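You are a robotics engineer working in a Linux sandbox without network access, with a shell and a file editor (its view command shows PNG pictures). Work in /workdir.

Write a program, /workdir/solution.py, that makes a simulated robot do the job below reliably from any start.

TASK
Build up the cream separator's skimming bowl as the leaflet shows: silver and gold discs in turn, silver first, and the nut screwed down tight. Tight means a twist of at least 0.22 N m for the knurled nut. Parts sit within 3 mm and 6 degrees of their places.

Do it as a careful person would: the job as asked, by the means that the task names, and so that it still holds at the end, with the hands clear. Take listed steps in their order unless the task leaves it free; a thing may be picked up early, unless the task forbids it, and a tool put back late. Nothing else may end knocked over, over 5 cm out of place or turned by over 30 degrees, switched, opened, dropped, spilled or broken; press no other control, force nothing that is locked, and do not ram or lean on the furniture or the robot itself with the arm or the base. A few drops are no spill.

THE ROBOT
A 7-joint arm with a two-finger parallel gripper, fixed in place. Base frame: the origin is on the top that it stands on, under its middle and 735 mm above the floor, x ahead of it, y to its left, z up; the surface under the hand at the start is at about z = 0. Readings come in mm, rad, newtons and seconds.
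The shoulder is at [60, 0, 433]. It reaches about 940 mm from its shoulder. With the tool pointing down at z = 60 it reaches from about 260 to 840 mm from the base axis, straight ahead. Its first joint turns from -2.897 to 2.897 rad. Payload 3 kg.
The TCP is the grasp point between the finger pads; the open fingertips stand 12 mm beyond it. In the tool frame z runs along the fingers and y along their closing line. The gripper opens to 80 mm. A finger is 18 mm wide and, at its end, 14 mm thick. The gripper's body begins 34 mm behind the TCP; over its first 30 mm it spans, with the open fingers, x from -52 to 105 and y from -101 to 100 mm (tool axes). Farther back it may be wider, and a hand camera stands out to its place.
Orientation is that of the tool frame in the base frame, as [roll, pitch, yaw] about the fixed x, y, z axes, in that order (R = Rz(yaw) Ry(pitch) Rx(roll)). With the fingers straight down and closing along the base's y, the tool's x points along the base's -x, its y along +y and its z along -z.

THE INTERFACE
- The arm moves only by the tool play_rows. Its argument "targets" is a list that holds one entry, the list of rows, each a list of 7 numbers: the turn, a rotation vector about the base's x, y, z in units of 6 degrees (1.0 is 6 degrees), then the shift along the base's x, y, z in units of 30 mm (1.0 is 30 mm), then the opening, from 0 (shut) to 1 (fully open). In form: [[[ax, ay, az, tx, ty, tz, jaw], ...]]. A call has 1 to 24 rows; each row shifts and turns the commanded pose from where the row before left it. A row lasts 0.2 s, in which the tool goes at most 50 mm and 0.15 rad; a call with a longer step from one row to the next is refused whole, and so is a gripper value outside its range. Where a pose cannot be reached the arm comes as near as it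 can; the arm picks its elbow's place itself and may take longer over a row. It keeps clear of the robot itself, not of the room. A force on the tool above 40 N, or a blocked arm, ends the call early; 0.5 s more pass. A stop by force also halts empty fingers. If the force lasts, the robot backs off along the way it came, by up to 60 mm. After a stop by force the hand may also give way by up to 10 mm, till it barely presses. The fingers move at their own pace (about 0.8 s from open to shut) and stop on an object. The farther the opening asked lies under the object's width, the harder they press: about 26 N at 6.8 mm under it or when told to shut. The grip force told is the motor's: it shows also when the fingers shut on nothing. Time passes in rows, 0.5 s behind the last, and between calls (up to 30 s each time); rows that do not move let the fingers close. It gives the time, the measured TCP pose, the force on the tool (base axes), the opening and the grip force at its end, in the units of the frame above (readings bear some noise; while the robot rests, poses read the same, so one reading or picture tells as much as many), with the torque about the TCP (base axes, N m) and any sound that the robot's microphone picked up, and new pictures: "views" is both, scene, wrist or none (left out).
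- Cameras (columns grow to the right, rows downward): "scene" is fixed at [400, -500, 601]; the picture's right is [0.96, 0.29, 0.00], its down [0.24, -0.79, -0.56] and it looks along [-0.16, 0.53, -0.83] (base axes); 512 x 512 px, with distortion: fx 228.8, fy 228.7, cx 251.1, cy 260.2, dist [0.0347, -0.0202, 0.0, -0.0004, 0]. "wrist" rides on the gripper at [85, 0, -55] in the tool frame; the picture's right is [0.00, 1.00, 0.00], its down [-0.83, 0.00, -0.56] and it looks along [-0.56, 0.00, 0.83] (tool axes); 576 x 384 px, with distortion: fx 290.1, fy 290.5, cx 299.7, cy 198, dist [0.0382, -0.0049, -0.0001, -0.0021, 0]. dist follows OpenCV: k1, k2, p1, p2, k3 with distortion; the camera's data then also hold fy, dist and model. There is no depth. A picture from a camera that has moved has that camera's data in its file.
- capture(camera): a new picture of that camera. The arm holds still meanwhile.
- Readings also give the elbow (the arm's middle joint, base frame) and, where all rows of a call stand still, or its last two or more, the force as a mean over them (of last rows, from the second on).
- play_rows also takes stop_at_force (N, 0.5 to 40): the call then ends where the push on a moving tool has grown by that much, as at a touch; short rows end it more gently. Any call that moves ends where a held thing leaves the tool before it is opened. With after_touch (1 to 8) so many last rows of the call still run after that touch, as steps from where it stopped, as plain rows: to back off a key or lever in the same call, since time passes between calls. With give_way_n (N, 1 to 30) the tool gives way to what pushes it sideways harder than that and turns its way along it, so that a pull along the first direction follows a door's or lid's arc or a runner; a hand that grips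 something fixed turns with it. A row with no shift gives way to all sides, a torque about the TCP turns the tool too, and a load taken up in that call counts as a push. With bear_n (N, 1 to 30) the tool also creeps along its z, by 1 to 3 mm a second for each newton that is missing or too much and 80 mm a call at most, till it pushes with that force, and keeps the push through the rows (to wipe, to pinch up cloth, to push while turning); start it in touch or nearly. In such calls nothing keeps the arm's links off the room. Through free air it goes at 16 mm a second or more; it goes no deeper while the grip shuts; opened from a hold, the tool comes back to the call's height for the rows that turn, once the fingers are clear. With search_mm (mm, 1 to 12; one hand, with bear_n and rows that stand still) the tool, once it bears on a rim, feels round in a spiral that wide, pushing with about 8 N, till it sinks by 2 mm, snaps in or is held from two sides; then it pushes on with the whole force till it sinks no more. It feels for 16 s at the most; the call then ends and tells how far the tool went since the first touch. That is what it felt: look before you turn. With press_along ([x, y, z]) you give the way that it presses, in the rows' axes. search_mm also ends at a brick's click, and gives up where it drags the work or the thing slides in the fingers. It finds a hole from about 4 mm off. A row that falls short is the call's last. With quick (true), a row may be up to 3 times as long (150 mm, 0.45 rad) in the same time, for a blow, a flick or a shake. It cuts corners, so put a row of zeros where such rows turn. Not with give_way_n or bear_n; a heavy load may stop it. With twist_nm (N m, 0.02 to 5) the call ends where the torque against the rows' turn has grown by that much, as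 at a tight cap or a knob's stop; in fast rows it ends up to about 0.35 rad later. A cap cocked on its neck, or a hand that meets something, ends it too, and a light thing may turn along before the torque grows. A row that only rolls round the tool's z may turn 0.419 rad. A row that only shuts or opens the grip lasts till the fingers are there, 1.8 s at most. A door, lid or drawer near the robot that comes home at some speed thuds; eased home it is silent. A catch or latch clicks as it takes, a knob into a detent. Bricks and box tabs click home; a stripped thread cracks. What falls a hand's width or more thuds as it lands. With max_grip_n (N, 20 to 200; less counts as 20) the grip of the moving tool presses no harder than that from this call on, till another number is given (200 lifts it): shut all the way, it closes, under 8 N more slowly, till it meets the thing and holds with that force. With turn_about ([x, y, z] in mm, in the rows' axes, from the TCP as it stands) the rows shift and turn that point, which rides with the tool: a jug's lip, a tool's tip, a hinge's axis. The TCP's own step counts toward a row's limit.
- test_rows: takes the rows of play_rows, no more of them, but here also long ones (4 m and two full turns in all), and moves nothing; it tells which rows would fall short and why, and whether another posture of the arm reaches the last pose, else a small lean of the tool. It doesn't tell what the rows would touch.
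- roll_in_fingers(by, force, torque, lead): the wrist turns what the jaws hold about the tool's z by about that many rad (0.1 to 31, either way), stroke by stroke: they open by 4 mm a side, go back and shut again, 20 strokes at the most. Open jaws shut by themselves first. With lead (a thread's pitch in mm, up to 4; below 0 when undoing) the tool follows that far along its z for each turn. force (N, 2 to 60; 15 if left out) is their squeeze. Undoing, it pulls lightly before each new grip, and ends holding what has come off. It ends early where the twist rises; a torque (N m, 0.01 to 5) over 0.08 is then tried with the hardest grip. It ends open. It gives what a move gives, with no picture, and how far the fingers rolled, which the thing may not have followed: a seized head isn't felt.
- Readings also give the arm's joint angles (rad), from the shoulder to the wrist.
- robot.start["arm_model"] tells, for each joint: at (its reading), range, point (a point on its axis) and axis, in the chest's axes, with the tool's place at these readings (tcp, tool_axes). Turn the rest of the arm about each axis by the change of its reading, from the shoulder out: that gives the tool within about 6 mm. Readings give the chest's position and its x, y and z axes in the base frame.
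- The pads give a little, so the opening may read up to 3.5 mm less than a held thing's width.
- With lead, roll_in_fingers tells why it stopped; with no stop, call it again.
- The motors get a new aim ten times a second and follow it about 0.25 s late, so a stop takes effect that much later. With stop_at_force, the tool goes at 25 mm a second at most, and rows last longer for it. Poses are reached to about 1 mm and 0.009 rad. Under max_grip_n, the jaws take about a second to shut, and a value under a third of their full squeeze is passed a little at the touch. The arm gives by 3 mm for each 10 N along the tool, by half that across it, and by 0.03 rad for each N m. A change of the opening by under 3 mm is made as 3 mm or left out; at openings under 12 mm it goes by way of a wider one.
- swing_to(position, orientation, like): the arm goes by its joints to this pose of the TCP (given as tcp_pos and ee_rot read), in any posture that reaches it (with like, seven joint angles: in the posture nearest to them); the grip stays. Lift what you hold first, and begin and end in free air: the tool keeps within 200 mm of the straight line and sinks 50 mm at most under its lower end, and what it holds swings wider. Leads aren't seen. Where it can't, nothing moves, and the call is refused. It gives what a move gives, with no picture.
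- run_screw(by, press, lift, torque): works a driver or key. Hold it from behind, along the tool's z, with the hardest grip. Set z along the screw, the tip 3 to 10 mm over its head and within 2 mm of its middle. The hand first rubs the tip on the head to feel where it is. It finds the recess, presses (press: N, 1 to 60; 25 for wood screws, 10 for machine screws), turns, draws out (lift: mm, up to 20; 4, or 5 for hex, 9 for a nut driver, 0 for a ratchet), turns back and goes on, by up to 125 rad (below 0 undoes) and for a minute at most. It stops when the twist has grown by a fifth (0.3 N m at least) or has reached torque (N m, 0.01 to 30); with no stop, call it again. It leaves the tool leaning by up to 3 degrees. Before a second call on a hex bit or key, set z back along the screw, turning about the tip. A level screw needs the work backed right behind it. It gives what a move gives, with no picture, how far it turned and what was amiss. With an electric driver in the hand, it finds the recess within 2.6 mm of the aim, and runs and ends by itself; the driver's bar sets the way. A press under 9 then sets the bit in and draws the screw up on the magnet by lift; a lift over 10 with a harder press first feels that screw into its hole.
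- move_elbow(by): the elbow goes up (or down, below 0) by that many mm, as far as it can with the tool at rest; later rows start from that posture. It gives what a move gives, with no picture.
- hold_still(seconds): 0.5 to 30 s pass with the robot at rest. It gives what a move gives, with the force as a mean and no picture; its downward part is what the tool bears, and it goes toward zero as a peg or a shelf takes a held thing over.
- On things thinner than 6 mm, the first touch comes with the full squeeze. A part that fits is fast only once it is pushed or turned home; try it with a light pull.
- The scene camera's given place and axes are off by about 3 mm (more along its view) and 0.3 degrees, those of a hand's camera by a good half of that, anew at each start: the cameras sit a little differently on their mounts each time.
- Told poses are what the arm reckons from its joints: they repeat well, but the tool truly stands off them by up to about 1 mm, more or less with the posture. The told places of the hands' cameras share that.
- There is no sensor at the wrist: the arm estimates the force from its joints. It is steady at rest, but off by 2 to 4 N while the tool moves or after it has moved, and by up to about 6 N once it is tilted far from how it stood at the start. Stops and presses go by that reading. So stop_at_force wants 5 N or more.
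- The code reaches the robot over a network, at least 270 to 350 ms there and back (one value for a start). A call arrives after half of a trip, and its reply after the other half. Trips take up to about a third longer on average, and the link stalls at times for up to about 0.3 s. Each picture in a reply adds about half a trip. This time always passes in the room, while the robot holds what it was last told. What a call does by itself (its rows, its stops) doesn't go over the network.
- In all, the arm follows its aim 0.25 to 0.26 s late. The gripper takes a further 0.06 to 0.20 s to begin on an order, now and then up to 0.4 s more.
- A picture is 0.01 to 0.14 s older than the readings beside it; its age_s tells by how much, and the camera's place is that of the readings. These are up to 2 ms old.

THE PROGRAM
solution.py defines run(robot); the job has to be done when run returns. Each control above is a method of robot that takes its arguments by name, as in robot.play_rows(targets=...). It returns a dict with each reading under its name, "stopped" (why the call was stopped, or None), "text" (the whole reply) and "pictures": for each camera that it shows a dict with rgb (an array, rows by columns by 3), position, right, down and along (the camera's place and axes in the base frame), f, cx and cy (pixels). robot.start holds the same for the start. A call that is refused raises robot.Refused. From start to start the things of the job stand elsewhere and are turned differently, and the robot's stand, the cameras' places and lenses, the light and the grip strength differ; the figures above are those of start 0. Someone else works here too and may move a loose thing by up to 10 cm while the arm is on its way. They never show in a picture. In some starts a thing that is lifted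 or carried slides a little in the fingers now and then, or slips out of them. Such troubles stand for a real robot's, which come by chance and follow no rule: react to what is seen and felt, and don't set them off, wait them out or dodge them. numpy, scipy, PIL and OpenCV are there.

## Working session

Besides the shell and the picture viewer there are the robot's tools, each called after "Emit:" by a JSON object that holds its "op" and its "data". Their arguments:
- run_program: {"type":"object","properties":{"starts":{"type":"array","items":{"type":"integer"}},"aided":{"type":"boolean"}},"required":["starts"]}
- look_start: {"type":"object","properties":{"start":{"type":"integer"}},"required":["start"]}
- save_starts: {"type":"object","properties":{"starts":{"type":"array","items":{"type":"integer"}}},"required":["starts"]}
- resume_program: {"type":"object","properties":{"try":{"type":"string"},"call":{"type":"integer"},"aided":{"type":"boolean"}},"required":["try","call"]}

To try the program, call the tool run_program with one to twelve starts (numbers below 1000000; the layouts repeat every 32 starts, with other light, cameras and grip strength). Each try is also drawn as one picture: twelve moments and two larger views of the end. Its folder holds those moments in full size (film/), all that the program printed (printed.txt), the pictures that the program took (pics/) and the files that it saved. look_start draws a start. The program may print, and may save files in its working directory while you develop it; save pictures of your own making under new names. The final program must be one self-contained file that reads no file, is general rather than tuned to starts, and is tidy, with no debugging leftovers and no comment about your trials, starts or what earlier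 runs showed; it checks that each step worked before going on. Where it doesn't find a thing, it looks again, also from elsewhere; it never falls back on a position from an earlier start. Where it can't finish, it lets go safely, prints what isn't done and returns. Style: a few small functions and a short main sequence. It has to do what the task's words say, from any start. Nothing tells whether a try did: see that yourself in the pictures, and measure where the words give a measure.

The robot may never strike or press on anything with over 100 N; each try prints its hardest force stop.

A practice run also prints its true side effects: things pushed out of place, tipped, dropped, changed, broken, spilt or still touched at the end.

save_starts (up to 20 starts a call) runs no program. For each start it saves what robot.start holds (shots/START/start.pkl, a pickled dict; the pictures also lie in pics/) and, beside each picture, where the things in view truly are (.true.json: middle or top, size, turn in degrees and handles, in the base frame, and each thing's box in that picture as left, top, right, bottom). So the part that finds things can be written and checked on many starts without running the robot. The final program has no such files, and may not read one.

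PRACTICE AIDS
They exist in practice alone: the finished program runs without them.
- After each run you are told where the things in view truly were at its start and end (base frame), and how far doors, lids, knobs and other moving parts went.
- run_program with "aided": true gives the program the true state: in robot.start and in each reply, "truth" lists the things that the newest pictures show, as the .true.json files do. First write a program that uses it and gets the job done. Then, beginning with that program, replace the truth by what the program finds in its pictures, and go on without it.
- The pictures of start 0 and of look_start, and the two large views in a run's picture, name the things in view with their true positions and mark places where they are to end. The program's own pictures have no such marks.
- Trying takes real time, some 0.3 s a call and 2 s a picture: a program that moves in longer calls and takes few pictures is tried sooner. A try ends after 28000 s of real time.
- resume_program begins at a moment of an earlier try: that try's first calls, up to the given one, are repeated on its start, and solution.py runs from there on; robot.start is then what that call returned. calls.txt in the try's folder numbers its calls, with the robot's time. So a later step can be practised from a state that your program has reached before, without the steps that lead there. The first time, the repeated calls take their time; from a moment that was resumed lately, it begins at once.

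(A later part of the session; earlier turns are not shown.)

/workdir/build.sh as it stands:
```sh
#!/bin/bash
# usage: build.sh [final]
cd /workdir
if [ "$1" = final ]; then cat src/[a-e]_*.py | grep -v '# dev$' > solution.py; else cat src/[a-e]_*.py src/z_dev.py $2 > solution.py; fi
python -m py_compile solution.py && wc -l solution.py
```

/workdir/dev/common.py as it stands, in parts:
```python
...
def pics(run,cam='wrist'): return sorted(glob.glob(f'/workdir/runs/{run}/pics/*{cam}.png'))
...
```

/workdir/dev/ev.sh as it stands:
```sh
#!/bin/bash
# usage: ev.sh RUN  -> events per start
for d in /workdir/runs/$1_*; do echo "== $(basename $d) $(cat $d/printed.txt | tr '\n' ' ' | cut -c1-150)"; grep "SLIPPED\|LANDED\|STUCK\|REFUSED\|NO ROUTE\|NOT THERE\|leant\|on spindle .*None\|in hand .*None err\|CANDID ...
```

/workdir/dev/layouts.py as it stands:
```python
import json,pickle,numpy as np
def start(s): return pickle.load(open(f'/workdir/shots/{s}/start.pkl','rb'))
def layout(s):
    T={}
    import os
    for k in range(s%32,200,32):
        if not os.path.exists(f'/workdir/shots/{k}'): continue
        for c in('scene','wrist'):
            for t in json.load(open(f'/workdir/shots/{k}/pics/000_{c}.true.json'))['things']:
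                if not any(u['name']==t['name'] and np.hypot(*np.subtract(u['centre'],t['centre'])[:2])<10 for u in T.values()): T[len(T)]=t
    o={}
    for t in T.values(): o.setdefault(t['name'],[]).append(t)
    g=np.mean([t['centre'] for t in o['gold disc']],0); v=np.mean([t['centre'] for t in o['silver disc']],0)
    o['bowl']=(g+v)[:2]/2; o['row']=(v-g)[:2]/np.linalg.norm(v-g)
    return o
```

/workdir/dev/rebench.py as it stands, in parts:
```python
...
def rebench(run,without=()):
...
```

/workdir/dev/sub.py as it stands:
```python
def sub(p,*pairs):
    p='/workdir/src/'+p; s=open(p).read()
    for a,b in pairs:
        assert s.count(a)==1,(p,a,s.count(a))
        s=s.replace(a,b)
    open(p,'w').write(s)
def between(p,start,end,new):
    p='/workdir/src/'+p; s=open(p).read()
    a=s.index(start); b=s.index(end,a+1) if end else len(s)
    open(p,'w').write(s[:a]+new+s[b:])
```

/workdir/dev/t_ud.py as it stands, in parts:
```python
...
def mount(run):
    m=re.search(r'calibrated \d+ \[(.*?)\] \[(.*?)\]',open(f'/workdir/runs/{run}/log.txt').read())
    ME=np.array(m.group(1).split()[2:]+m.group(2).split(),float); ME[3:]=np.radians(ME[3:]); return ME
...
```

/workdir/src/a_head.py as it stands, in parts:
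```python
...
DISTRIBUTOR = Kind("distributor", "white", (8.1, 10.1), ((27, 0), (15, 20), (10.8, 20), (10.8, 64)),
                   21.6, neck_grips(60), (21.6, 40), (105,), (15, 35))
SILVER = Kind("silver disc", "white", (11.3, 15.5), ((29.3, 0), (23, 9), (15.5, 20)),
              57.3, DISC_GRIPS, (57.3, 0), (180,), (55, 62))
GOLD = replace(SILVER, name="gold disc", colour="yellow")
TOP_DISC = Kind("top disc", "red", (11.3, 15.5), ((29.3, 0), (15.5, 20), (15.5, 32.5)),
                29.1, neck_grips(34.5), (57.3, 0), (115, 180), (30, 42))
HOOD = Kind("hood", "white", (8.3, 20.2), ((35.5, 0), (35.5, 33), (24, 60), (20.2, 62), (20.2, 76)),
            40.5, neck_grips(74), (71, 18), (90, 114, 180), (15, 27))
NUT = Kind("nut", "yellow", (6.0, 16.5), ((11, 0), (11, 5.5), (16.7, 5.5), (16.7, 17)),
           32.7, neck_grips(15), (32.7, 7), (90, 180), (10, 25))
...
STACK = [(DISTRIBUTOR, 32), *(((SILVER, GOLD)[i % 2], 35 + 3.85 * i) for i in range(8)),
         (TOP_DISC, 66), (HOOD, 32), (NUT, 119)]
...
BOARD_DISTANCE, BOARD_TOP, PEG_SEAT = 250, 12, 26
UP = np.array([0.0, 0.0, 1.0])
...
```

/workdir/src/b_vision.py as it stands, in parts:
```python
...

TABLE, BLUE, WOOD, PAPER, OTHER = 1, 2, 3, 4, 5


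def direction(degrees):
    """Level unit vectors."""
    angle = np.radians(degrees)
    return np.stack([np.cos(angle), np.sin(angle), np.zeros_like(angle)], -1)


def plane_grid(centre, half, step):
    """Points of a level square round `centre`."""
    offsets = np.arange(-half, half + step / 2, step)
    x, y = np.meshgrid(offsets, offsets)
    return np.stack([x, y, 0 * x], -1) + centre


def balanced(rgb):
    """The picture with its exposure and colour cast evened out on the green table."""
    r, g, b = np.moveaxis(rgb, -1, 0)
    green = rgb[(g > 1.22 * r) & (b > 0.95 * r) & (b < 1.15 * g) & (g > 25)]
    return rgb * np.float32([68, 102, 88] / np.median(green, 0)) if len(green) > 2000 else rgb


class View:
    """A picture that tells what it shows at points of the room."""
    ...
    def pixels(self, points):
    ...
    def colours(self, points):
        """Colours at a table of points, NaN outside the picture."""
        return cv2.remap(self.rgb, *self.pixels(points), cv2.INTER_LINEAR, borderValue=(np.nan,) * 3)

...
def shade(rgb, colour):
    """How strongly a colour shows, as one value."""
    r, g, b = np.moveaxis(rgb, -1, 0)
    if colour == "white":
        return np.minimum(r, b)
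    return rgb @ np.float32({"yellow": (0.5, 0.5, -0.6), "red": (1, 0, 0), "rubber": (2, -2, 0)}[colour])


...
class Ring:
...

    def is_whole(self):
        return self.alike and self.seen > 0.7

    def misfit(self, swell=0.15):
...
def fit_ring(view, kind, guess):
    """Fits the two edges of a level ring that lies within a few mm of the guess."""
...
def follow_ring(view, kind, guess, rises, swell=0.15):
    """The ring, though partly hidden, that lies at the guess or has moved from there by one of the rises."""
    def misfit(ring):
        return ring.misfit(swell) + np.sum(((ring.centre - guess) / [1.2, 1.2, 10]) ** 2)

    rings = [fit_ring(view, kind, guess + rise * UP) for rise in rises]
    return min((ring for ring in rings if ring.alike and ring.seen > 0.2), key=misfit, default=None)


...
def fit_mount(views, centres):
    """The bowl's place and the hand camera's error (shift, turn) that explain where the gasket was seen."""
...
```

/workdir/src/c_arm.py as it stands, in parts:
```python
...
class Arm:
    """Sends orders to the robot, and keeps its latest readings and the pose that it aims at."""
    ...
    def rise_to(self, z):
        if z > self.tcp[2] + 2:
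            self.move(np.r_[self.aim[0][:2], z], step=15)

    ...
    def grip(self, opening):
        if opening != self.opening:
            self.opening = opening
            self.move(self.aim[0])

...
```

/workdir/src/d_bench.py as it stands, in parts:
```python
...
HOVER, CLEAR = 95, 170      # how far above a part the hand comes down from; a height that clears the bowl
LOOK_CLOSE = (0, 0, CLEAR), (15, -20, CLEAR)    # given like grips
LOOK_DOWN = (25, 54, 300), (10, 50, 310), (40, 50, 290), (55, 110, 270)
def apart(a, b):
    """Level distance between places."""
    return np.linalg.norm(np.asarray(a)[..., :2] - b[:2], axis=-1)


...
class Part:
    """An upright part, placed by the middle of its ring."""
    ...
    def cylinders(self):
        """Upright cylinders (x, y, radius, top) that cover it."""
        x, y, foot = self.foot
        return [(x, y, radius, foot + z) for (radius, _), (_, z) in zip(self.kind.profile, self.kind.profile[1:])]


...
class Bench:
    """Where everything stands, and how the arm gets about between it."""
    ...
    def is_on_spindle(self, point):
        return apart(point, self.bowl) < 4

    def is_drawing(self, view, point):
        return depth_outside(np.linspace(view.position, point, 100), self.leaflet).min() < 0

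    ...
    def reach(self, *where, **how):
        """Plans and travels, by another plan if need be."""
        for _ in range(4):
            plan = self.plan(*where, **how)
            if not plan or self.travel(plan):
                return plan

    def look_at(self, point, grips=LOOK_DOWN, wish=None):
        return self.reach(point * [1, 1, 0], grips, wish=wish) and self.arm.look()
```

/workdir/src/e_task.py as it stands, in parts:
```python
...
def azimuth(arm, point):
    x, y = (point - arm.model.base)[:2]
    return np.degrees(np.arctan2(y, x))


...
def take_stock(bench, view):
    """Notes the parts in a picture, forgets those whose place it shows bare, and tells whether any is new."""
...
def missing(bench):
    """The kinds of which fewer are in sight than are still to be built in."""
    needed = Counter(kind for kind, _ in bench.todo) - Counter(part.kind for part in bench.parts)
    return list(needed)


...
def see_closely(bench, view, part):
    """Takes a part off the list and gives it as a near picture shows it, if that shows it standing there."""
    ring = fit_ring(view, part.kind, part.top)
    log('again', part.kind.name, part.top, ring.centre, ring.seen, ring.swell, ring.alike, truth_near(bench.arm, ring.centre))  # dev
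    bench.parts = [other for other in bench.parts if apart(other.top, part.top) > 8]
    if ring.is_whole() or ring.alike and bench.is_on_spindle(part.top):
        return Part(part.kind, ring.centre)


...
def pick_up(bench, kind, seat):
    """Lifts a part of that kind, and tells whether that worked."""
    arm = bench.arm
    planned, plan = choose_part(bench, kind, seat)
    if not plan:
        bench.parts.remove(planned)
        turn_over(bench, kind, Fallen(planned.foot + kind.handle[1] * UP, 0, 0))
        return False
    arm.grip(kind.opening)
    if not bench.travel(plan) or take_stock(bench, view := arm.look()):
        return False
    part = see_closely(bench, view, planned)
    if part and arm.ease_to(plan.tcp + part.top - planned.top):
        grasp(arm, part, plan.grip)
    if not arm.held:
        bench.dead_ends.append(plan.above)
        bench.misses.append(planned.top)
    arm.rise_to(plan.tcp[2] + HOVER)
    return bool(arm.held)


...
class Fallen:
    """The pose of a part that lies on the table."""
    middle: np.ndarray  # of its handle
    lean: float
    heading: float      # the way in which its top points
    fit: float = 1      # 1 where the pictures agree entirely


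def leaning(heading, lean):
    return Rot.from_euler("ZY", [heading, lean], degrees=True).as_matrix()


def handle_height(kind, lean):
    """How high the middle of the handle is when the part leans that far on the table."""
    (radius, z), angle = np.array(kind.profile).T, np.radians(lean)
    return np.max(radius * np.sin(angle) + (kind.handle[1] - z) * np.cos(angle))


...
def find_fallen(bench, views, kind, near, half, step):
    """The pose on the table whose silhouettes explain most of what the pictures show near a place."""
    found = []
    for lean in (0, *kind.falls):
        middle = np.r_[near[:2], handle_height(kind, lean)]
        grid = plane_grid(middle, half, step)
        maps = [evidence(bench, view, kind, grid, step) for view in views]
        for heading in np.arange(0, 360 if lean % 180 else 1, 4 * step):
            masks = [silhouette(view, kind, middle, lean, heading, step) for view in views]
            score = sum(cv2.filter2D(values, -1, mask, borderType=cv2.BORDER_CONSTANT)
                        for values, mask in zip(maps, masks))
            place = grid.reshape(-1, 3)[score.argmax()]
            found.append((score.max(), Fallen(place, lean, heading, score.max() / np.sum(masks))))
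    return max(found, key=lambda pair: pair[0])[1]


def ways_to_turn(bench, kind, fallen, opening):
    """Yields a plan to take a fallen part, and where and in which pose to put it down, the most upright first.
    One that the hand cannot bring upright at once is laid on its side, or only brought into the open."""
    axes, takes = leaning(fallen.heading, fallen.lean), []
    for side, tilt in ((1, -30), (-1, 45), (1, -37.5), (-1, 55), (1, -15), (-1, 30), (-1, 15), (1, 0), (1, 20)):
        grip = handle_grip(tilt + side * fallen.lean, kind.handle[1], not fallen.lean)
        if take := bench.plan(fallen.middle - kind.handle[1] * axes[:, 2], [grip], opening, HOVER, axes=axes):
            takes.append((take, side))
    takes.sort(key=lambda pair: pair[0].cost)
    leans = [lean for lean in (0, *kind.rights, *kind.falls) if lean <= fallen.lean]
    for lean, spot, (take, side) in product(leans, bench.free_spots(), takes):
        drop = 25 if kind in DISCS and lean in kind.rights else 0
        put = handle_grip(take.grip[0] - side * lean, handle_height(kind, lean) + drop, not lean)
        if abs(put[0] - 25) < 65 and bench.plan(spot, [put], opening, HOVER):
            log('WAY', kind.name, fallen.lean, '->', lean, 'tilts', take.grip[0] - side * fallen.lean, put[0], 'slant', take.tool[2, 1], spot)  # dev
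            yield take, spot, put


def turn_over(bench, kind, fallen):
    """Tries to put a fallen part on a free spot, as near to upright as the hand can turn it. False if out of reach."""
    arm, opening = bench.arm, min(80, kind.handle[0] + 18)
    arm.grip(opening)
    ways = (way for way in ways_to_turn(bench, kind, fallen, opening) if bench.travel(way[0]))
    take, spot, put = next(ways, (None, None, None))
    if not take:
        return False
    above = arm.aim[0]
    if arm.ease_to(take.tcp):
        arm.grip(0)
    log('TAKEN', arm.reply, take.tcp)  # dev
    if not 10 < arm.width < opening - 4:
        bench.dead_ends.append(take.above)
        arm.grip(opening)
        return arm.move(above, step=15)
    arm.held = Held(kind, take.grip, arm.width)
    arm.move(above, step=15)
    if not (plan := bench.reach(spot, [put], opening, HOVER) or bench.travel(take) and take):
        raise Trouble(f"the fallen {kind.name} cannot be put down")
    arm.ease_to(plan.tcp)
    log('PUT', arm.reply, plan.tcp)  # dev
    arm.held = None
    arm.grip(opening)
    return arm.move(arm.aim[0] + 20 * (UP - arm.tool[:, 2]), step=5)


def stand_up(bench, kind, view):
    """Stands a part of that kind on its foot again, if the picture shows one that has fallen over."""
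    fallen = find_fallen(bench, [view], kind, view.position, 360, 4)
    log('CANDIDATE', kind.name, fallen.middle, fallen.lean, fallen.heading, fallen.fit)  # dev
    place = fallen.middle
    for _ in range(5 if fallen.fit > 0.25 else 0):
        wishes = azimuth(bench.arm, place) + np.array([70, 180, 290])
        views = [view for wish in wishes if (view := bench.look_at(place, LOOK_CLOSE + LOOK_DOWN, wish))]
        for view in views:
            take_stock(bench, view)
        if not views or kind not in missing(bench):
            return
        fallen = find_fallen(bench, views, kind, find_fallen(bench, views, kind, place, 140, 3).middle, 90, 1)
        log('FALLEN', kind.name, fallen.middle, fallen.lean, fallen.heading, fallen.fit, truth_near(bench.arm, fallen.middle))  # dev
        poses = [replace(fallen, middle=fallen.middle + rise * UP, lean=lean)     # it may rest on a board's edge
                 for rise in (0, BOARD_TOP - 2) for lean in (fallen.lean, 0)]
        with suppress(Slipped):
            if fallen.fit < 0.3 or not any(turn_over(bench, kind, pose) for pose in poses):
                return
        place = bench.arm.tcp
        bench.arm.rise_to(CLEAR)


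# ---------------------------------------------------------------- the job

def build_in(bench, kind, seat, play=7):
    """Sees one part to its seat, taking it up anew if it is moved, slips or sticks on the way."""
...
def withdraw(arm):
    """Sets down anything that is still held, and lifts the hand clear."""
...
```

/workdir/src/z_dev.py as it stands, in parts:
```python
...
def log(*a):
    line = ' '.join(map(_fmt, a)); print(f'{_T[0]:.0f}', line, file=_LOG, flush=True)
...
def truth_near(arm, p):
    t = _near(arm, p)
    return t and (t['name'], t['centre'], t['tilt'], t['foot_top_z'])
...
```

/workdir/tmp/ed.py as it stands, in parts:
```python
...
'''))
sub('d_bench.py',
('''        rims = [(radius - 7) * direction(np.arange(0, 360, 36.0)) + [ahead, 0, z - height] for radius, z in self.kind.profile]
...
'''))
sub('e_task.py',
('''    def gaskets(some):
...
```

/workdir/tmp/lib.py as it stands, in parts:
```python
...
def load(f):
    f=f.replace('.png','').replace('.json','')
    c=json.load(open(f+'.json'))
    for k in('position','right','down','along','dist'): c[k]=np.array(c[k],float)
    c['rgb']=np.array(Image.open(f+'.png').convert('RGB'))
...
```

```bash
cd /workdir; cat dev/common.py; python - <<'EOF'
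exec(open('dev/sub.py').read())
between('b_vision.py','def find_rings(','def fit_mount(','''def ring_contrast(view, kind, grid, step):
    """For each point of a flat grid, how much a ring of that kind round it stands out."""
    values = np.nan_to_num(shade(view.colours(grid), kind.colour))
    radius = np.linalg.norm(plane_grid(0, step * int((kind.ring[1] + 4) / step), step), axis=-1)
    ring = np.clip(np.minimum(radius - kind.ring[0], kind.ring[1] - radius) / step + 0.5, 0, 1)
    bands = np.abs(radius - kind.ring[0] + 2) < 1.5, np.abs(radius - kind.ring[1] - 2) < 1.5
    return np.minimum(*(cv2.filter2D(values, -1, ring / ring.sum() - band / band.sum()) for band in bands))


def find_rings(view, kind, middle, half, step=1.25):
    """The whole rings of that kind in a level square, the best first."""
    grid = plane_grid(middle, half, step)
    score = ring_contrast(view, kind, grid, step)
    peaks = (score == maximum_filter(score, 9)) & (score > 5)
    rings = [fit_ring(view, kind, guess) for guess in grid[peaks][np.argsort(-score[peaks])[:25]]]
    return sorted((ring for ring in rings if ring.is_whole()), key=Ring.misfit)


''')
EOF
./build.sh; cd dev; cat > t_ask.py <<'EOF'
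exec(open('/workdir/dev/rebench.py').read())
import time
def find_askew(views, kind, near):
    found=[]
    for lean, heading in [(0,0),*product((12,24,36,48),range(0,360,30))]:
        axes=leaning(heading,lean)
        for rise in np.arange(-30,31,2):
            grid=near+plane_grid(rise*UP,50,1.25)@axes.T
            each=[ring_contrast(v,kind,grid,1.25) for v in views]; score=np.mean(each,0)
            i=score.argmax(); found.append((score.max(),grid.reshape(-1,3)[i].round(1),lean,heading,[round(float(e.ravel()[i])) for e in each]))
    return sorted(found,key=lambda f:-f[0])
for run,kind,c in (('1026',DISTRIBUTOR,[292,518,64]),('1034',GOLD,[169,442,25])):
    ME=mount('039_start'+run); c=np.array(c,float); V=[]
    for f in pics('038_start'+run):
        k=int(f.split('/')[-1].split('_')[0])
        if k>(31 if run=='1026' else 78):
            v=View(load(f),ME); u,w=v.pixels(c)
            if 40<u<536 and 30<w<280: V.append((k,v))
    print(run,[(k,int(np.linalg.norm(v.position-c))) for k,v in V])
    D=dict(V)
    near=[k for k,v in V if np.linalg.norm(v.position-c)<260]
    for ks in (near[:3],near[3:6],near[-3:]):
        t=time.time(); r=find_askew([D[k] for k in ks],kind,c); print(ks,round(time.time()-t,1),r[:2])
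EOF
python t_ask.py 2>&1 | sed 's/np.float32//g; s/array//g' | cut -c1-600
```

```text
import sys,glob,json,time; sys.path.insert(0,'/workdir/tmp'); sys.path.insert(0,'/workdir/dev')
from lib import load,project,save,tile,rect
exec(''.join(open(f).read() for f in sorted(glob.glob('/workdir/src/[a-e]_*.py'))))
def log(*a): pass
log_reply=log_stock=log
np.set_printoptions(precision=2,suppress=True,linewidth=200)
def pics(run,cam='wrist'): return sorted(glob.glob(f'/workdir/runs/{run}/pics/*{cam}.png'))
def sheet(fs,n=4,k=0.7,name='a.png',crop=None):
    ims=[]
    for f in fs:
        im=load(f)['rgb']
        if crop: im=im[crop[0]:crop[1],crop[2]:crop[3]]
        im=cv2.resize(im,None,fx=k,fy=k,interpolation=cv2.INTER_AREA); cv2.putText(im,f.split('/')[-3][4:]+' '+f.split('/')[-1][:3],(3,15),0,0.5,(255,255,0),1); ims.append(im)
    save(tile(ims,n),name)
1111 solution.py
numpy/_core/fromnumeric.py:3860: RuntimeWarning: Mean of empty slice.
  return _methods._mean(a, axis=axis, dtype=dtype,
numpy/_core/_methods.py:144: RuntimeWarning: invalid value encountered in scalar divide
  ret = ret.dtype.type(ret / rcount)
1026 [(32, 288), (44, 255), (46, 230), (49, 180), (52, 244), (54, 338), (57, 169), (59, 182), (62, 324), (64, 170), (67, 183), (69, 324), (72, 338), (77, 379), (97, 324), (99, 172), (101, 185), (104, 324), (106, 171), (108, 184), (111, 324), (113, 338), (116, 198), (118, 189), (120, 188), (125, 379), (143, 324), (145, 168), (147, 181), (149, 324), (152, 168), (154, 181), (156, 324), (158, 338), (163, 181), (165, 199), (167, 184), (172, 373), (187, 325), (189, 168), (191, 181), (193, 324), (196, 174), (198, 187), (200, 324), (202, 338), (204, 186), (207, 187), (209, 181), (213, 379), (230, 324)
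[44, 46, 49] 5.9 [((70.1584), ([290.8, 524.1,  68.8]), 12, 90, [61, 90, 59]), ((66.57091), ([291.7, 523.5,  69.1]), 12, 120, [71, 76, 52])]
[52, 57, 59] 5.9 [((91.59132), ([292. , 524.1,  68.8]), 12, 90, [69, 108, 99]), ((89.40061), ([292.3, 523.5,  69.1]), 12, 60, [69, 105, 94])]
[209, 232, 234] 6.0 [((83.1988), ([291. , 523.8,  67.1]), 12, 60, [77, 84, 88]), ((82.83413), ([293.2, 523.3,  71. ]), 12, 90, [76, 85, 88])]
1034 [(89, 222), (106, 372), (109, 369), (116, 452), (119, 418), (132, 372), (135, 369), (145, 418), (149, 499), (161, 373), (163, 369), (173, 417), (175, 469)]
[89] 2.1 [((21.910915), ([184.6, 492. , -28.2]), 48, 0, [22]), ((21.442299), ([206.3, 462.1,  54.1]), 48, 210, [21])]
[] 0.2 [(np.float64(nan), ([119., 392.,  -5.]), 0, 0, []), (np.float64(nan), ([119., 392.,  -3.]), 0, 0, [])]
[89] 2.1 [((21.910915), ([184.6, 492. , -28.2]), 48, 0, [22]), ((21.442299), ([206.3, 462.1,  54.1]), 48, 210, [21])]
```

```bash
cd /workdir/dev; cat > t_cand.py <<'EOF'
exec(open('/workdir/dev/rebench.py').read())
def cands(b,view,kind,step=1.25):
    grid=plane_grid([*view.position[:2],kind.height+10],1.0*view.position[2],step)
    score=ring_contrast(view,kind,grid,step); peaks=(score==maximum_filter(score,15))&(score>5)
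    out=[]
    for g,s in sorted(zip(grid[peaks],score[peaks]),key=lambda p:-p[1])[:25]:
        if b.is_drawing(view,g) or any(np.linalg.norm(view.pixels(g)-view.pixels(p.top))<12 for p in b.parts): continue
        r=fit_ring(view,kind,g); out.append((g.round()[:2].tolist(),round(float(s)),round(r.seen,2),round(r.swell,1),bool(r.alike)))
    return out
if __name__=='__main__':
    b=rebench('039_start1034'); b.parts=[p for p in b.parts if not(p.kind is GOLD and apart(p.top,np.array([185,275]))<20)]
    for f in pics('038_start1034'):
        k=int(f.split('/')[-1].split('_')[0])
        if k in (106,109,116,119,132,135,145,149):
            v=View(load(f),b.arm.mount_error); print(k,cands(b,v,GOLD)[:3]); 
            fl=find_fallen(b,[v],GOLD,v.position,360,4); print('    fallen',fl.middle.round(),round(fl.fit,2))
    for kind in (DISTRIBUTOR,SILVER,TOP_DISC,HOOD,NUT):
        print(kind.name,[ (cands(b,View(load(f),b.arm.mount_error),kind) or [None])[0] for f in pics('038_start1034') if int(f.split('/')[-1][:3]) in (106,116,119,149)])
EOF
python t_cand.py 2>&1 | sed 's/np.float64//g' | cut -c1-260
```

```text
106 [([164.0, 440.0], 59, (0.39), (-0.4), True), ([217.0, 505.0], 12, (0.23), (0.2), False), ([163.0, 195.0], 10, (0.1), (-0.1), True)]
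    fallen [176. 450.   0.] 0.2
109 [([166.0, 440.0], 45, (0.43), (0.1), True), ([234.0, 453.0], 14, (0.17), (-0.3), False), ([256.0, 473.0], 13, (0.17), (-0.3), False)]
    fallen [177. 444.  20.] 0.21
116 [([164.0, 439.0], 35, (0.18), (0.0), True), ([151.0, 461.0], 11, (0.26), (0.1), True), ([163.0, 415.0], 8, (0.09), (-0.1), False)]
    fallen [179. 436.   0.] 0.28
119 [([165.0, 440.0], 48, (0.56), (-0.1), True), ([185.0, 460.0], 14, (0.19), (0.2), False), ([152.0, 462.0], 11, (0.12), (-0.5), False)]
    fallen [179. 436.  20.] 0.17
132 [([165.0, 440.0], 69, (0.41), (-0.3), True), ([250.0, 499.0], 12, (0.24), (-0.2), False), ([162.0, 466.0], 12, (0.16), (-0.2), False)]
    fallen [175. 449.   0.] 0.18
135 [([165.0, 440.0], 47, (0.38), (-0.3), True), ([204.0, 488.0], 14, (0.19), (0.0), False), ([255.0, 472.0], 13, (0.25), (-0.3), False)]
    fallen [177. 443.  20.] 0.22
145 [([165.0, 441.0], 46, (0.46), (0.2), True), ([-24.0, -42.0], 14, (0.27), (-0.0), False), ([186.0, 461.0], 12, (0.15), (-0.1), False)]
    fallen [183. 447.   0.] 0.19
149 [([169.0, 442.0], 11, (0.29), (0.0), True), ([204.0, 489.0], 10, (0.29), (0.3), False), ([225.0, 453.0], 8, (0.2), (0.3), False)]
    fallen [175. 442.  20.] 0.21
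distributor [([216.0, 491.0], 25, (0.27), (-0.2), True), ([146.0, 471.0], 22, (0.49), (-0.5), False), ([254.0, 504.0], 27, (0.24), (0.2), False), ([268.0, 522.0], 27, (0.25), (0.5), True)]
silver disc [([163.0, 441.0], 45, (0.41), (-0.0), False), ([164.0, 439.0], 22, (0.18), (0.1), False), ([165.0, 440.0], 39, (0.51), (0.0), False), ([203.0, 488.0], 28, (0.26), (0.2), True)]
top disc [([164.0, 437.0], 78, (0.45), (-0.2), False), ([161.0, 448.0], 59, (0.29), (-0.1), False), ([161.0, 435.0], 100, (0.45), (-0.1), False), ([211.0, 495.0], 27, (0.29), (0.2), False)]
hood [([458.0, 568.0], 39, (0.22), (-0.1), True), ([-234.0, 929.0], 24, (0.15), (-0.2), False), ([149.0, 419.0], 35, (0.34), (0.5), False), ([339.0, 478.0], 33, (0.12), (0.2), True)]
nut [([164.0, 441.0], 34, (0.3), (-0.4), True), ([154.0, 458.0], 16, (0.29), (-0.2), True), ([166.0, 442.0], 22, (0.39), (-0.2), True), ([165.0, 440.0], 14, (0.17), (-0.5), True)]
```

```bash
cd /workdir; python - <<'EOF'
exec(open('dev/sub.py').read())
sub('b_vision.py',
('''    def is_whole(self):
        return self.alike and self.seen > 0.7
''','''    def is_seen(self, share=0.7):
        return self.alike and self.seen > share
'''),
('''if ring.alike and ring.seen > 0.2), key=misfit''','''if ring.is_seen(0.2)), key=misfit'''),
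('''def find_rings(view, kind, middle, half, step=1.25):
    """The whole rings of that kind in a level square, the best first."""
    grid = plane_grid(middle, half, step)
    score = ring_contrast(view, kind, grid, step)
''','''def find_rings(view, kind, middle, half, share=0.7):
    """The rings of that kind in a level square, of which that share is seen; the best first."""
    grid = plane_grid(middle, half, RING_STEP)
    score = ring_contrast(view, kind, grid)
'''),
('''if ring.is_whole()), key=Ring.misfit)''','''if ring.is_seen(share)), key=Ring.misfit)'''),
('''def ring_contrast(view, kind, grid, step):''','''def ring_contrast(view, kind, grid, step=RING_STEP):'''),
('''PAPER, OTHER = 1, 2, 3, 4, 5
''','''PAPER, OTHER = 1, 2, 3, 4, 5
RING_STEP = 1.25    # of the grids on which rings are sought
'''))
sub('d_bench.py',
('''    def is_drawing(self''','''    def is_known(self, point):
        return any(apart(point, place) < 25 for place in [self.bowl] + [part.top for part in self.parts])

    def is_drawing(self'''))
sub('e_task.py',
('''ring.is_whole() or''','''ring.is_seen() or'''),
('''turn_over(bench, kind, Fallen(planned.foot + kind.handle[1] * UP, 0, 0))''','''turn_over(bench, Fallen(kind, planned.foot + kind.handle[1] * UP, 0, 0))'''),
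('''    """The pose of a part that lies on the table."""
''','''    """A part that lies on the table or rests askew on something."""
    kind: Kind
'''),
('''Fallen(place, lean, heading,''','''Fallen(kind, place, lean, heading,'''),
('''def ways_to_turn(bench, kind, fallen, opening):''','''def find_askew(bench, views, kind, near):
    """The roughly upright pose near a place in which the pictures agree best on the part's ring."""
    by_neck = replace(kind, handle=(kind.width, max(kind.grips[0][2] - 8, 0)))
    tilts, found = [(0, 0), *product((12, 24, 36, 48), range(0, 360, 30))], []
    for (lean, heading), rise in product(tilts, range(-10, 50, 2)):
        axes = leaning(heading, lean)
        grid = np.r_[near[:2], kind.height] + plane_grid(rise * UP, 50, RING_STEP) @ axes.T
        score = np.median([ring_contrast(view, kind, grid) for view in views], 0)
        middle = grid.reshape(-1, 3)[score.argmax()] - (kind.height - by_neck.handle[1]) * axes[:, 2]
        possible = middle[2] > handle_height(by_neck, lean) - 3 and not bench.is_known(middle)
        found.append(Fallen(by_neck, middle, lean, heading, possible * score.max() / 100))
    return max(found, key=lambda fallen: fallen.fit)


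def ways_to_turn(bench, fallen, opening):'''),
('''    axes, takes = leaning(fallen.heading, fallen.lean), []''','''    kind, axes, takes = fallen.kind, leaning(fallen.heading, fallen.lean), []'''),
('''def turn_over(bench, kind, fallen):''','''def turn_over(bench, fallen):'''),
('''    arm, opening = bench.arm, min(80, kind.handle[0] + 18)''','''    arm, kind, opening = bench.arm, fallen.kind, min(80, fallen.kind.handle[0] + 18)'''),
('''ways_to_turn(bench, kind, fallen, opening) if''','''ways_to_turn(bench, fallen, opening) if'''))
between('e_task.py','def stand_up(','# ---------------------------------------------------------------- the job','''def stray_place(bench, view, kind):
    """Where a picture shows what may be a fallen part of that kind, or its ring where no part is known."""
    fallen = find_fallen(bench, [view], kind, view.position, 360, 4)
    rings = find_rings(view, kind, [*view.position[:2], kind.height + 10], view.position[2], share=0.33)
    places = [fallen.middle] * int(fallen.fit > 0.25) + [ring.centre for ring in rings]
    log('CANDIDATE', kind.name, fallen.middle, fallen.fit, [(r.centre, r.seen) for r in rings if not bench.is_known(r.centre)][:2])  # dev
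    return next((place for place in places if not bench.is_known(place) and not bench.is_drawing(view, place)), None)


def stray_pose(bench, views, kind, place):
    """How a part lies near a place, going by its silhouettes or, if they fit poorly, by its ring."""
    fallen = find_fallen(bench, views, kind, find_fallen(bench, views, kind, place, 140, 3).middle, 90, 1)
    log('FALLEN', kind.name, fallen.middle, fallen.lean, fallen.heading, fallen.fit, truth_near(bench.arm, fallen.middle))  # dev
    if fallen.fit < 0.65 and len(views) > 1:
        askew = find_askew(bench, views, kind, place)
        log('ASKEW', kind.name, askew.middle, askew.lean, askew.heading, askew.fit, truth_near(bench.arm, askew.middle))  # dev
        if askew.fit > 0.4:
            return askew
    return fallen if fallen.fit > 0.3 else None


def stand_up(bench, kind, view):
    """Stands a part of that kind on its foot again, if the picture shows one that has fallen."""
    place = stray_place(bench, view, kind)
    for _ in range(0 if place is None else 5):
        wishes = azimuth(bench.arm, place) + np.array([70, 180, 290])
        views = [view for wish in wishes if (view := bench.look_at(place, LOOK_CLOSE + LOOK_DOWN, wish))]
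        for view in views:
            take_stock(bench, view)
        if not (views and kind in missing(bench) and (fallen := stray_pose(bench, views, kind, place))):
            return
        poses = [replace(fallen, middle=fallen.middle + rise * UP, lean=lean)     # it may rest on a board's edge
                 for rise in (0, BOARD_TOP - 2) for lean in (fallen.lean, 0)]
        with suppress(Slipped):
            if not any(turn_over(bench, pose) for pose in poses):
                return
        place = bench.arm.tcp
        bench.arm.rise_to(CLEAR)


''')
EOF
grep -n "is_whole" src/*.py; sed -i 's/FALLEN\\|/FALLEN\\|ASKEW\\|/' dev/ev.sh
cat > dev/mk_res.py <<'EOF'
# usage: mk_res.py N_DONE:LOGRUN ...  -> x_res.py: goes on with the next part from a resumed moment
exec(open('/workdir/dev/rebench.py').read())
L=lambda a: np.array(a).tolist(); out={}
for a in sys.argv[1:]:
    n,run=a.split(':'); b=rebench(run,without=[k for k,_ in STACK]); s=start(int(run.split('start')[1])%32)
    out[run]=dict(n=int(n),model={k:L(v) for k,v in s['arm_model'].items()},chest=L(s['chest position']),me=L(b.arm.mount_error),posts=L(b.posts),turn=float(b.turn),bowl=L(b.bowl),leaflet=L(b.leaflet),solids=[L(x) for x in b.solids],boards=[L(x) for x in b.boards])
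open('/workdir/dev/x_res.py','w').write(f'''

CASES = {out}
def run(robot):
    reply = robot.start
    print('resumed after:', reply['stopped'])
    c = min(CASES.values(), key=lambda c: apart(reply['tcp_pos'], np.array(c['bowl'])))
    robot.start = dict(reply, arm_model=c['model']); robot.start["chest position"] = c['chest']
    arm = Arm(robot); arm.opening = arm.width; arm.mount_error = np.array(c['me'])
    bench = Bench.__new__(Bench)
    bench.arm, bench.parts, bench.todo, bench.dead_ends, bench.misses = arm, [], STACK[c['n']:], [], []
    bench.posts, bench.turn, bench.bowl, bench.leaflet = [tuple(p) for p in c['posts']], c['turn'], np.array(c['bowl']), np.array(c['leaflet'])
    bench.solids, bench.boards = [np.array(a) for a in c['solids']], [np.array(a) for a in c['boards']]
    for kind, seat in STACK[:c['n']]: bench.posts += Part(kind, bench.bowl + (seat + kind.height) * UP).cylinders()
    arm.grip(70); arm.rise_to(250)
    for a, k in ((0, 0), (-250, 0), (250, 0), (0, 150), (0, -150)):
        if view := bench.look_at(bench.bowl + a * direction(bench.turn) + k * direction(bench.turn + 90)): take_stock(bench, view)
    try:
        build_in(bench, *bench.todo[0]); print("done")
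    except Trouble as e:
        print(e)
    withdraw(arm)
''')
EOF
cd dev; python mk_res.py 2:039_start1034; cd ..; ./build.sh dev dev/x_res.py
```

```text
1169 solution.py
```

Emit:
{"op": "resume_program", "data": {"try": "038_start1034", "call": 78, "aided": true}}

```text
start 1034: the program ran to its end; ended at 405 s after 77 calls; force stops 0; side effects: none; picture: runs/040_start1034/film.png
truly, at the start (base frame, mm): milk distributor middle [338.0, 583.0, 32.0], turned -16.0 degrees; silver disc middle [185.0, 775.0, 36.0], turned -90.0 degrees; silver disc middle [275.0, 775.0, 36.0], turned -90.0 degrees; silver disc middle [185.0, 685.0, 36.0], turned -90.0 degrees; silver disc middle [275.0, 685.0, 36.0], turned -90.0 degrees; gold disc middle [185.0, 275.0, 36.0], turned -90.0 degrees; gold disc middle [275.0, 275.0, 36.0], turned -90.0 degrees; gold disc middle [185.0, 185.0, 36.0], turned -90.0 degrees; gold disc middle [275.0, 185.0, 36.0], turned -90.0 degrees; top disc middle [91.0, 551.0, 16.0], turned 148.0 degrees; bowl hood middle [89.0, 444.0, 38.0], turned 114.0 degrees; knurled nut middle [263.0, 364.0, 9.0], turned 29.0 degrees; bowl bottom middle [230.0, 480.0, 66.0], turned -90.0 degrees
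truly, at the end (base frame, mm): milk distributor middle [230.0, 480.0, 64.0], turned -8.0 degrees; silver disc middle [185.0, 775.0, 36.0], turned -90.0 degrees; silver disc middle [275.0, 775.0, 36.0], turned -90.0 degrees; silver disc middle [230.0, 480.0, 45.0], turned -112.0 degrees; silver disc middle [275.0, 685.0, 36.0], turned -90.0 degrees; gold disc middle [339.0, 565.0, 10.0], turned -71.0 degrees; gold disc middle [229.0, 480.0, 49.0], turned -80.0 degrees; gold disc middle [185.0, 185.0, 36.0], turned -90.0 degrees; gold disc middle [275.0, 185.0, 36.0], turned -90.0 degrees; top disc middle [91.0, 551.0, 16.0], turned 148.0 degrees; bowl hood middle [89.0, 444.0, 38.0], turned 114.0 degrees; knurled nut middle [263.0, 364.0, 9.0], turned 29.0 degrees; bowl bottom middle [230.0, 480.0, 66.0], turned -90.0 degrees; skimming bowl leaflet middle [521.0, 589.0, 133.0], turned -101.0 degrees
resumed after: the held thing left the tool; the commanded pose is now the measured one
done
```

```bash
cd /workdir; dev/ev.sh 040 190 | head -20; awk '$2>=30 && $2<=31 || $1==31' runs/038_start1026/calls.txt; cd dev; python mk_res.py 0:039_start1026; cd ..; ./build.sh dev dev/x_res.py
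```

```text
== 040_start1034 resumed after: the held thing left the tool; the commanded pose is now the measured one done 
222 CANDIDATE gold disc [177.0 445.5 20.0] 0.19 ()
227 CANDIDATE gold disc [176.8 443.3 20.0] 0.20 (([163.89 439.58 30.0] 0.34))
246 FALLEN gold disc [177.89 442.58 20.0] 180 0 0.14 (gold disc (169.00 442.00 22.00) 26 (-4.00 48.00))
246 ASKEW gold disc [171.71 439.58 14.73] 24 180 0.83 (gold disc (169.00 442.00 22.00) 26 (-4.00 48.00))
262 WAY gold disc 24 -> 0 tilts 45 21 slant -0.25 [340.57 565.17 0.0]
276 TAKEN at [172.1, 443.8, 42.0] F[2.7, -2.2, 25.7] w33.5   [170.75 441.33 32.47]
278 SLIPPED gold disc at [165.9, 447.1, 60.3] F[0.0, 1.4, -0.4] w0.0 stopped in row 3: the held thing left the tool 
295 FALLEN gold disc [180.1 437.1 20.0] 180 0 0.12 (gold disc (172.00 432.00 22.00) 25 (-5.00 49.00))
295 ASKEW gold disc [175.35 433.68 14.01] 24 210 0.78 (gold disc (172.00 432.00 22.00) 25 (-5.00 49.00))
310 WAY gold disc 24 -> 0 tilts 45 21 slant -0.05 [340.57 565.17 0.0]
324 TAKEN at [175.7, 433.9, 22.8] F[0.9, 0.7, 0.5] w57.9   [174.78 433.78 21.99]
339 PUT at [342.8, 563.9, 15.1] F[1.5, 2.1, 1.3] w57.9   [343.05 563.73 13.43]
394 in hand [0.0 0.0 0.0] None err ([-0.45 -0.11 0.48] 0)
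31 95.1 s swing_to
1169 solution.py
```

Emit:
{"op": "resume_program", "data": {"try": "038_start1026", "call": 31, "aided": true}}

```text
start 1026: the program ran to its end; ended at 270 s after 70 calls; force stops 0; side effects: none; picture: runs/041_start1026/film.png
truly, at the start (base frame, mm): milk distributor middle [110.0, 438.0, 32.0], turned -1.0 degrees; silver disc middle [285.0, 725.0, 36.0], turned -90.0 degrees; silver disc middle [375.0, 725.0, 36.0], turned -90.0 degrees; silver disc middle [285.0, 635.0, 36.0], turned -90.0 degrees; silver disc middle [375.0, 635.0, 36.0], turned -90.0 degrees; gold disc middle [285.0, 225.0, 36.0], turned -90.0 degrees; gold disc middle [375.0, 225.0, 36.0], turned -90.0 degrees; gold disc middle [285.0, 135.0, 36.0], turned -90.0 degrees; gold disc middle [375.0, 135.0, 36.0], turned -90.0 degrees; top disc middle [251.0, 538.0, 16.0], turned -69.0 degrees; bowl hood middle [394.0, 534.0, 38.0], turned 172.0 degrees; knurled nut middle [192.0, 370.0, 9.0], turned 126.0 degrees
truly, at the end (base frame, mm): milk distributor middle [331.0, 430.0, 64.0], turned -87.0 degrees; silver disc middle [285.0, 725.0, 36.0], turned -90.0 degrees; silver disc middle [375.0, 725.0, 36.0], turned -90.0 degrees; silver disc middle [285.0, 635.0, 36.0], turned -90.0 degrees; silver disc middle [375.0, 635.0, 36.0], turned -90.0 degrees; gold disc middle [285.0, 225.0, 36.0], turned -90.0 degrees; gold disc middle [375.0, 225.0, 36.0], turned -90.0 degrees; gold disc middle [285.0, 135.0, 36.0], turned -90.0 degrees; gold disc middle [375.0, 135.0, 36.0], turned -90.0 degrees; top disc middle [244.0, 543.0, 16.0], turned -73.0 degrees; bowl hood middle [394.0, 534.0, 38.0], turned 172.0 degrees; knurled nut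 middle [192.0, 370.0, 9.0], turned 126.0 degrees; bowl bottom middle [330.0, 430.0, 66.0], turned -90.0 degrees; skimming bowl leaflet middle [625.0, 418.0, 133.0], turned -97.0 degrees
resumed after: the held thing left the tool; the commanded pose is now the measured one
done
```

```bash
cd /workdir; cp -r src bak/src_041; dev/ev.sh 041 190 | head -12; cat dev/dr.py | head -30; cat > dev/x_near.py <<'EOF'


_set_down, _build_in, _state = set_down, build_in, {}
def set_down(bench, foot, grips, opening, lift):
    arm = bench.arm
    rng = _state.setdefault('rng', np.random.default_rng(int(abs(arm.joints).sum() * 1e4) + SEED))
    index = len(STACK) - len(bench.todo)
    chosen = _state.setdefault('chosen', {0, 9, 10, 11, *rng.choice(np.arange(1, 9), 2, replace=False).tolist()})
    if index in chosen and bench.is_on_spindle(foot):
        chosen.discard(index); kind = arm.held.kind
        if rng.random() < 0.7:
            spot = foot + rng.uniform(25, 85) * direction(np.degrees(np.arctan2(*(arm.tcp - foot)[1::-1])) + rng.uniform(-40, 40))
        else:
            spot = foot + rng.choice([-1, 1]) * rng.uniform(165, 260) * direction(bench.turn) + rng.uniform(-70, 70) * direction(bench.turn + 90)
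        if bench.reach(spot, grips, opening, lift):
            arm.held = None; arm.grip(kind.opening)
            log('SLIPPED (test)', kind.name, arm.reply); _state['open'] = kind.name
            raise Slipped
    return _set_down(bench, foot, grips, opening, lift)

def build_in(bench, kind, seat):
    _build_in(bench, kind, seat)
    if _state.pop('open', None): log('RESULT ok', kind.name)

def tighten(bench): pass
SEED = 0
EOF
./build.sh dev dev/x_near.py
```

```text
== 041_start1026 resumed after: the held thing left the tool; the commanded pose is now the measured one done 
135 LANDED (((292.00 518.00 37.00) 12 (-2.00 75.00)))
147 LANDED (((292.00 518.00 37.00) 12 (-2.00 75.00)))
152 CANDIDATE distributor [465.01 367.32 16.64] 0.18 (([291.64 523.69 74.0] 0.99))
168 FALLEN distributor [281.64 481.69 16.64] 105 260 0.12 None
168 ASKEW distributor [291.64 523.69 56.0] 0 0 0.59 (milk distributor (292.00 518.00 37.00) 12 (-2.00 75.00))
185 WAY distributor 0 -> 0 tilts 0 0 slant 0.00 [137.14 481.2 0.0]
194 TAKEN at [292.7, 523.9, 67.9] F[0.3, -0.6, 6.5] w21.3   [291.64 523.69 64.0]
204 PUT at [137.6, 481.8, 62.9] F[0.8, -2.3, 2.7] w21.1   [137.14 481.2 60.0]
import sys,glob,re
only=len(sys.argv)>2
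for d in sorted(glob.glob(f'/workdir/runs/{sys.argv[1]}_*')):
    print('==',d.split('/')[-1],open(d+'/printed.txt').read().strip().split('\n')[-1][:110])
    ev=[]; t0=0; head=''
    for l in open(d+'/log.txt'):
        l=l.strip(); w=l.split()
        if len(w)<2: continue
        if 'SLIPPED (test)' in l: head=f'{w[0]} {w[3][:4]}'; ev=[]; t0=int(w[0])
        elif w[1]=='SLIPPED': ev.append('slip!')
        elif w[1]=='LANDED': head+=' '+re.sub(r'\.00','',l.split('LANDED')[1])[:60]
        elif w[1]=='CANDIDATE' and float(w[-1])>0.3: ev.append('c')
        elif w[1]=='FALLEN': m=re.search(r'\] (\S+) (\S+) (\S+)',l); ev.append(f'F{float(m.group(1)):.0f}/{float(m.group(3)):.1f}')
        elif w[1]=='WAY': ev.append('>'+re.search(r'-> (\S+)',l).group(1))
        elif w[1] in('TAKEN','PUT') and 'stopped' in l: ev.append(w[1][0]+'!')
        elif w[1]=='PUSH': ev.append('push')
        elif 'passed its limit' in l and w[1]=='.': ev.append('40N')
        elif w[1]=='RESULT':
            if not only or w[2]!='ok' or ev: print(' ',head,' '.join(ev)[:90],'=>',' '.join(w[2:])[:22],int(w[0])-t0,'s')
            head=''; ev=[]
1173 solution.py
```

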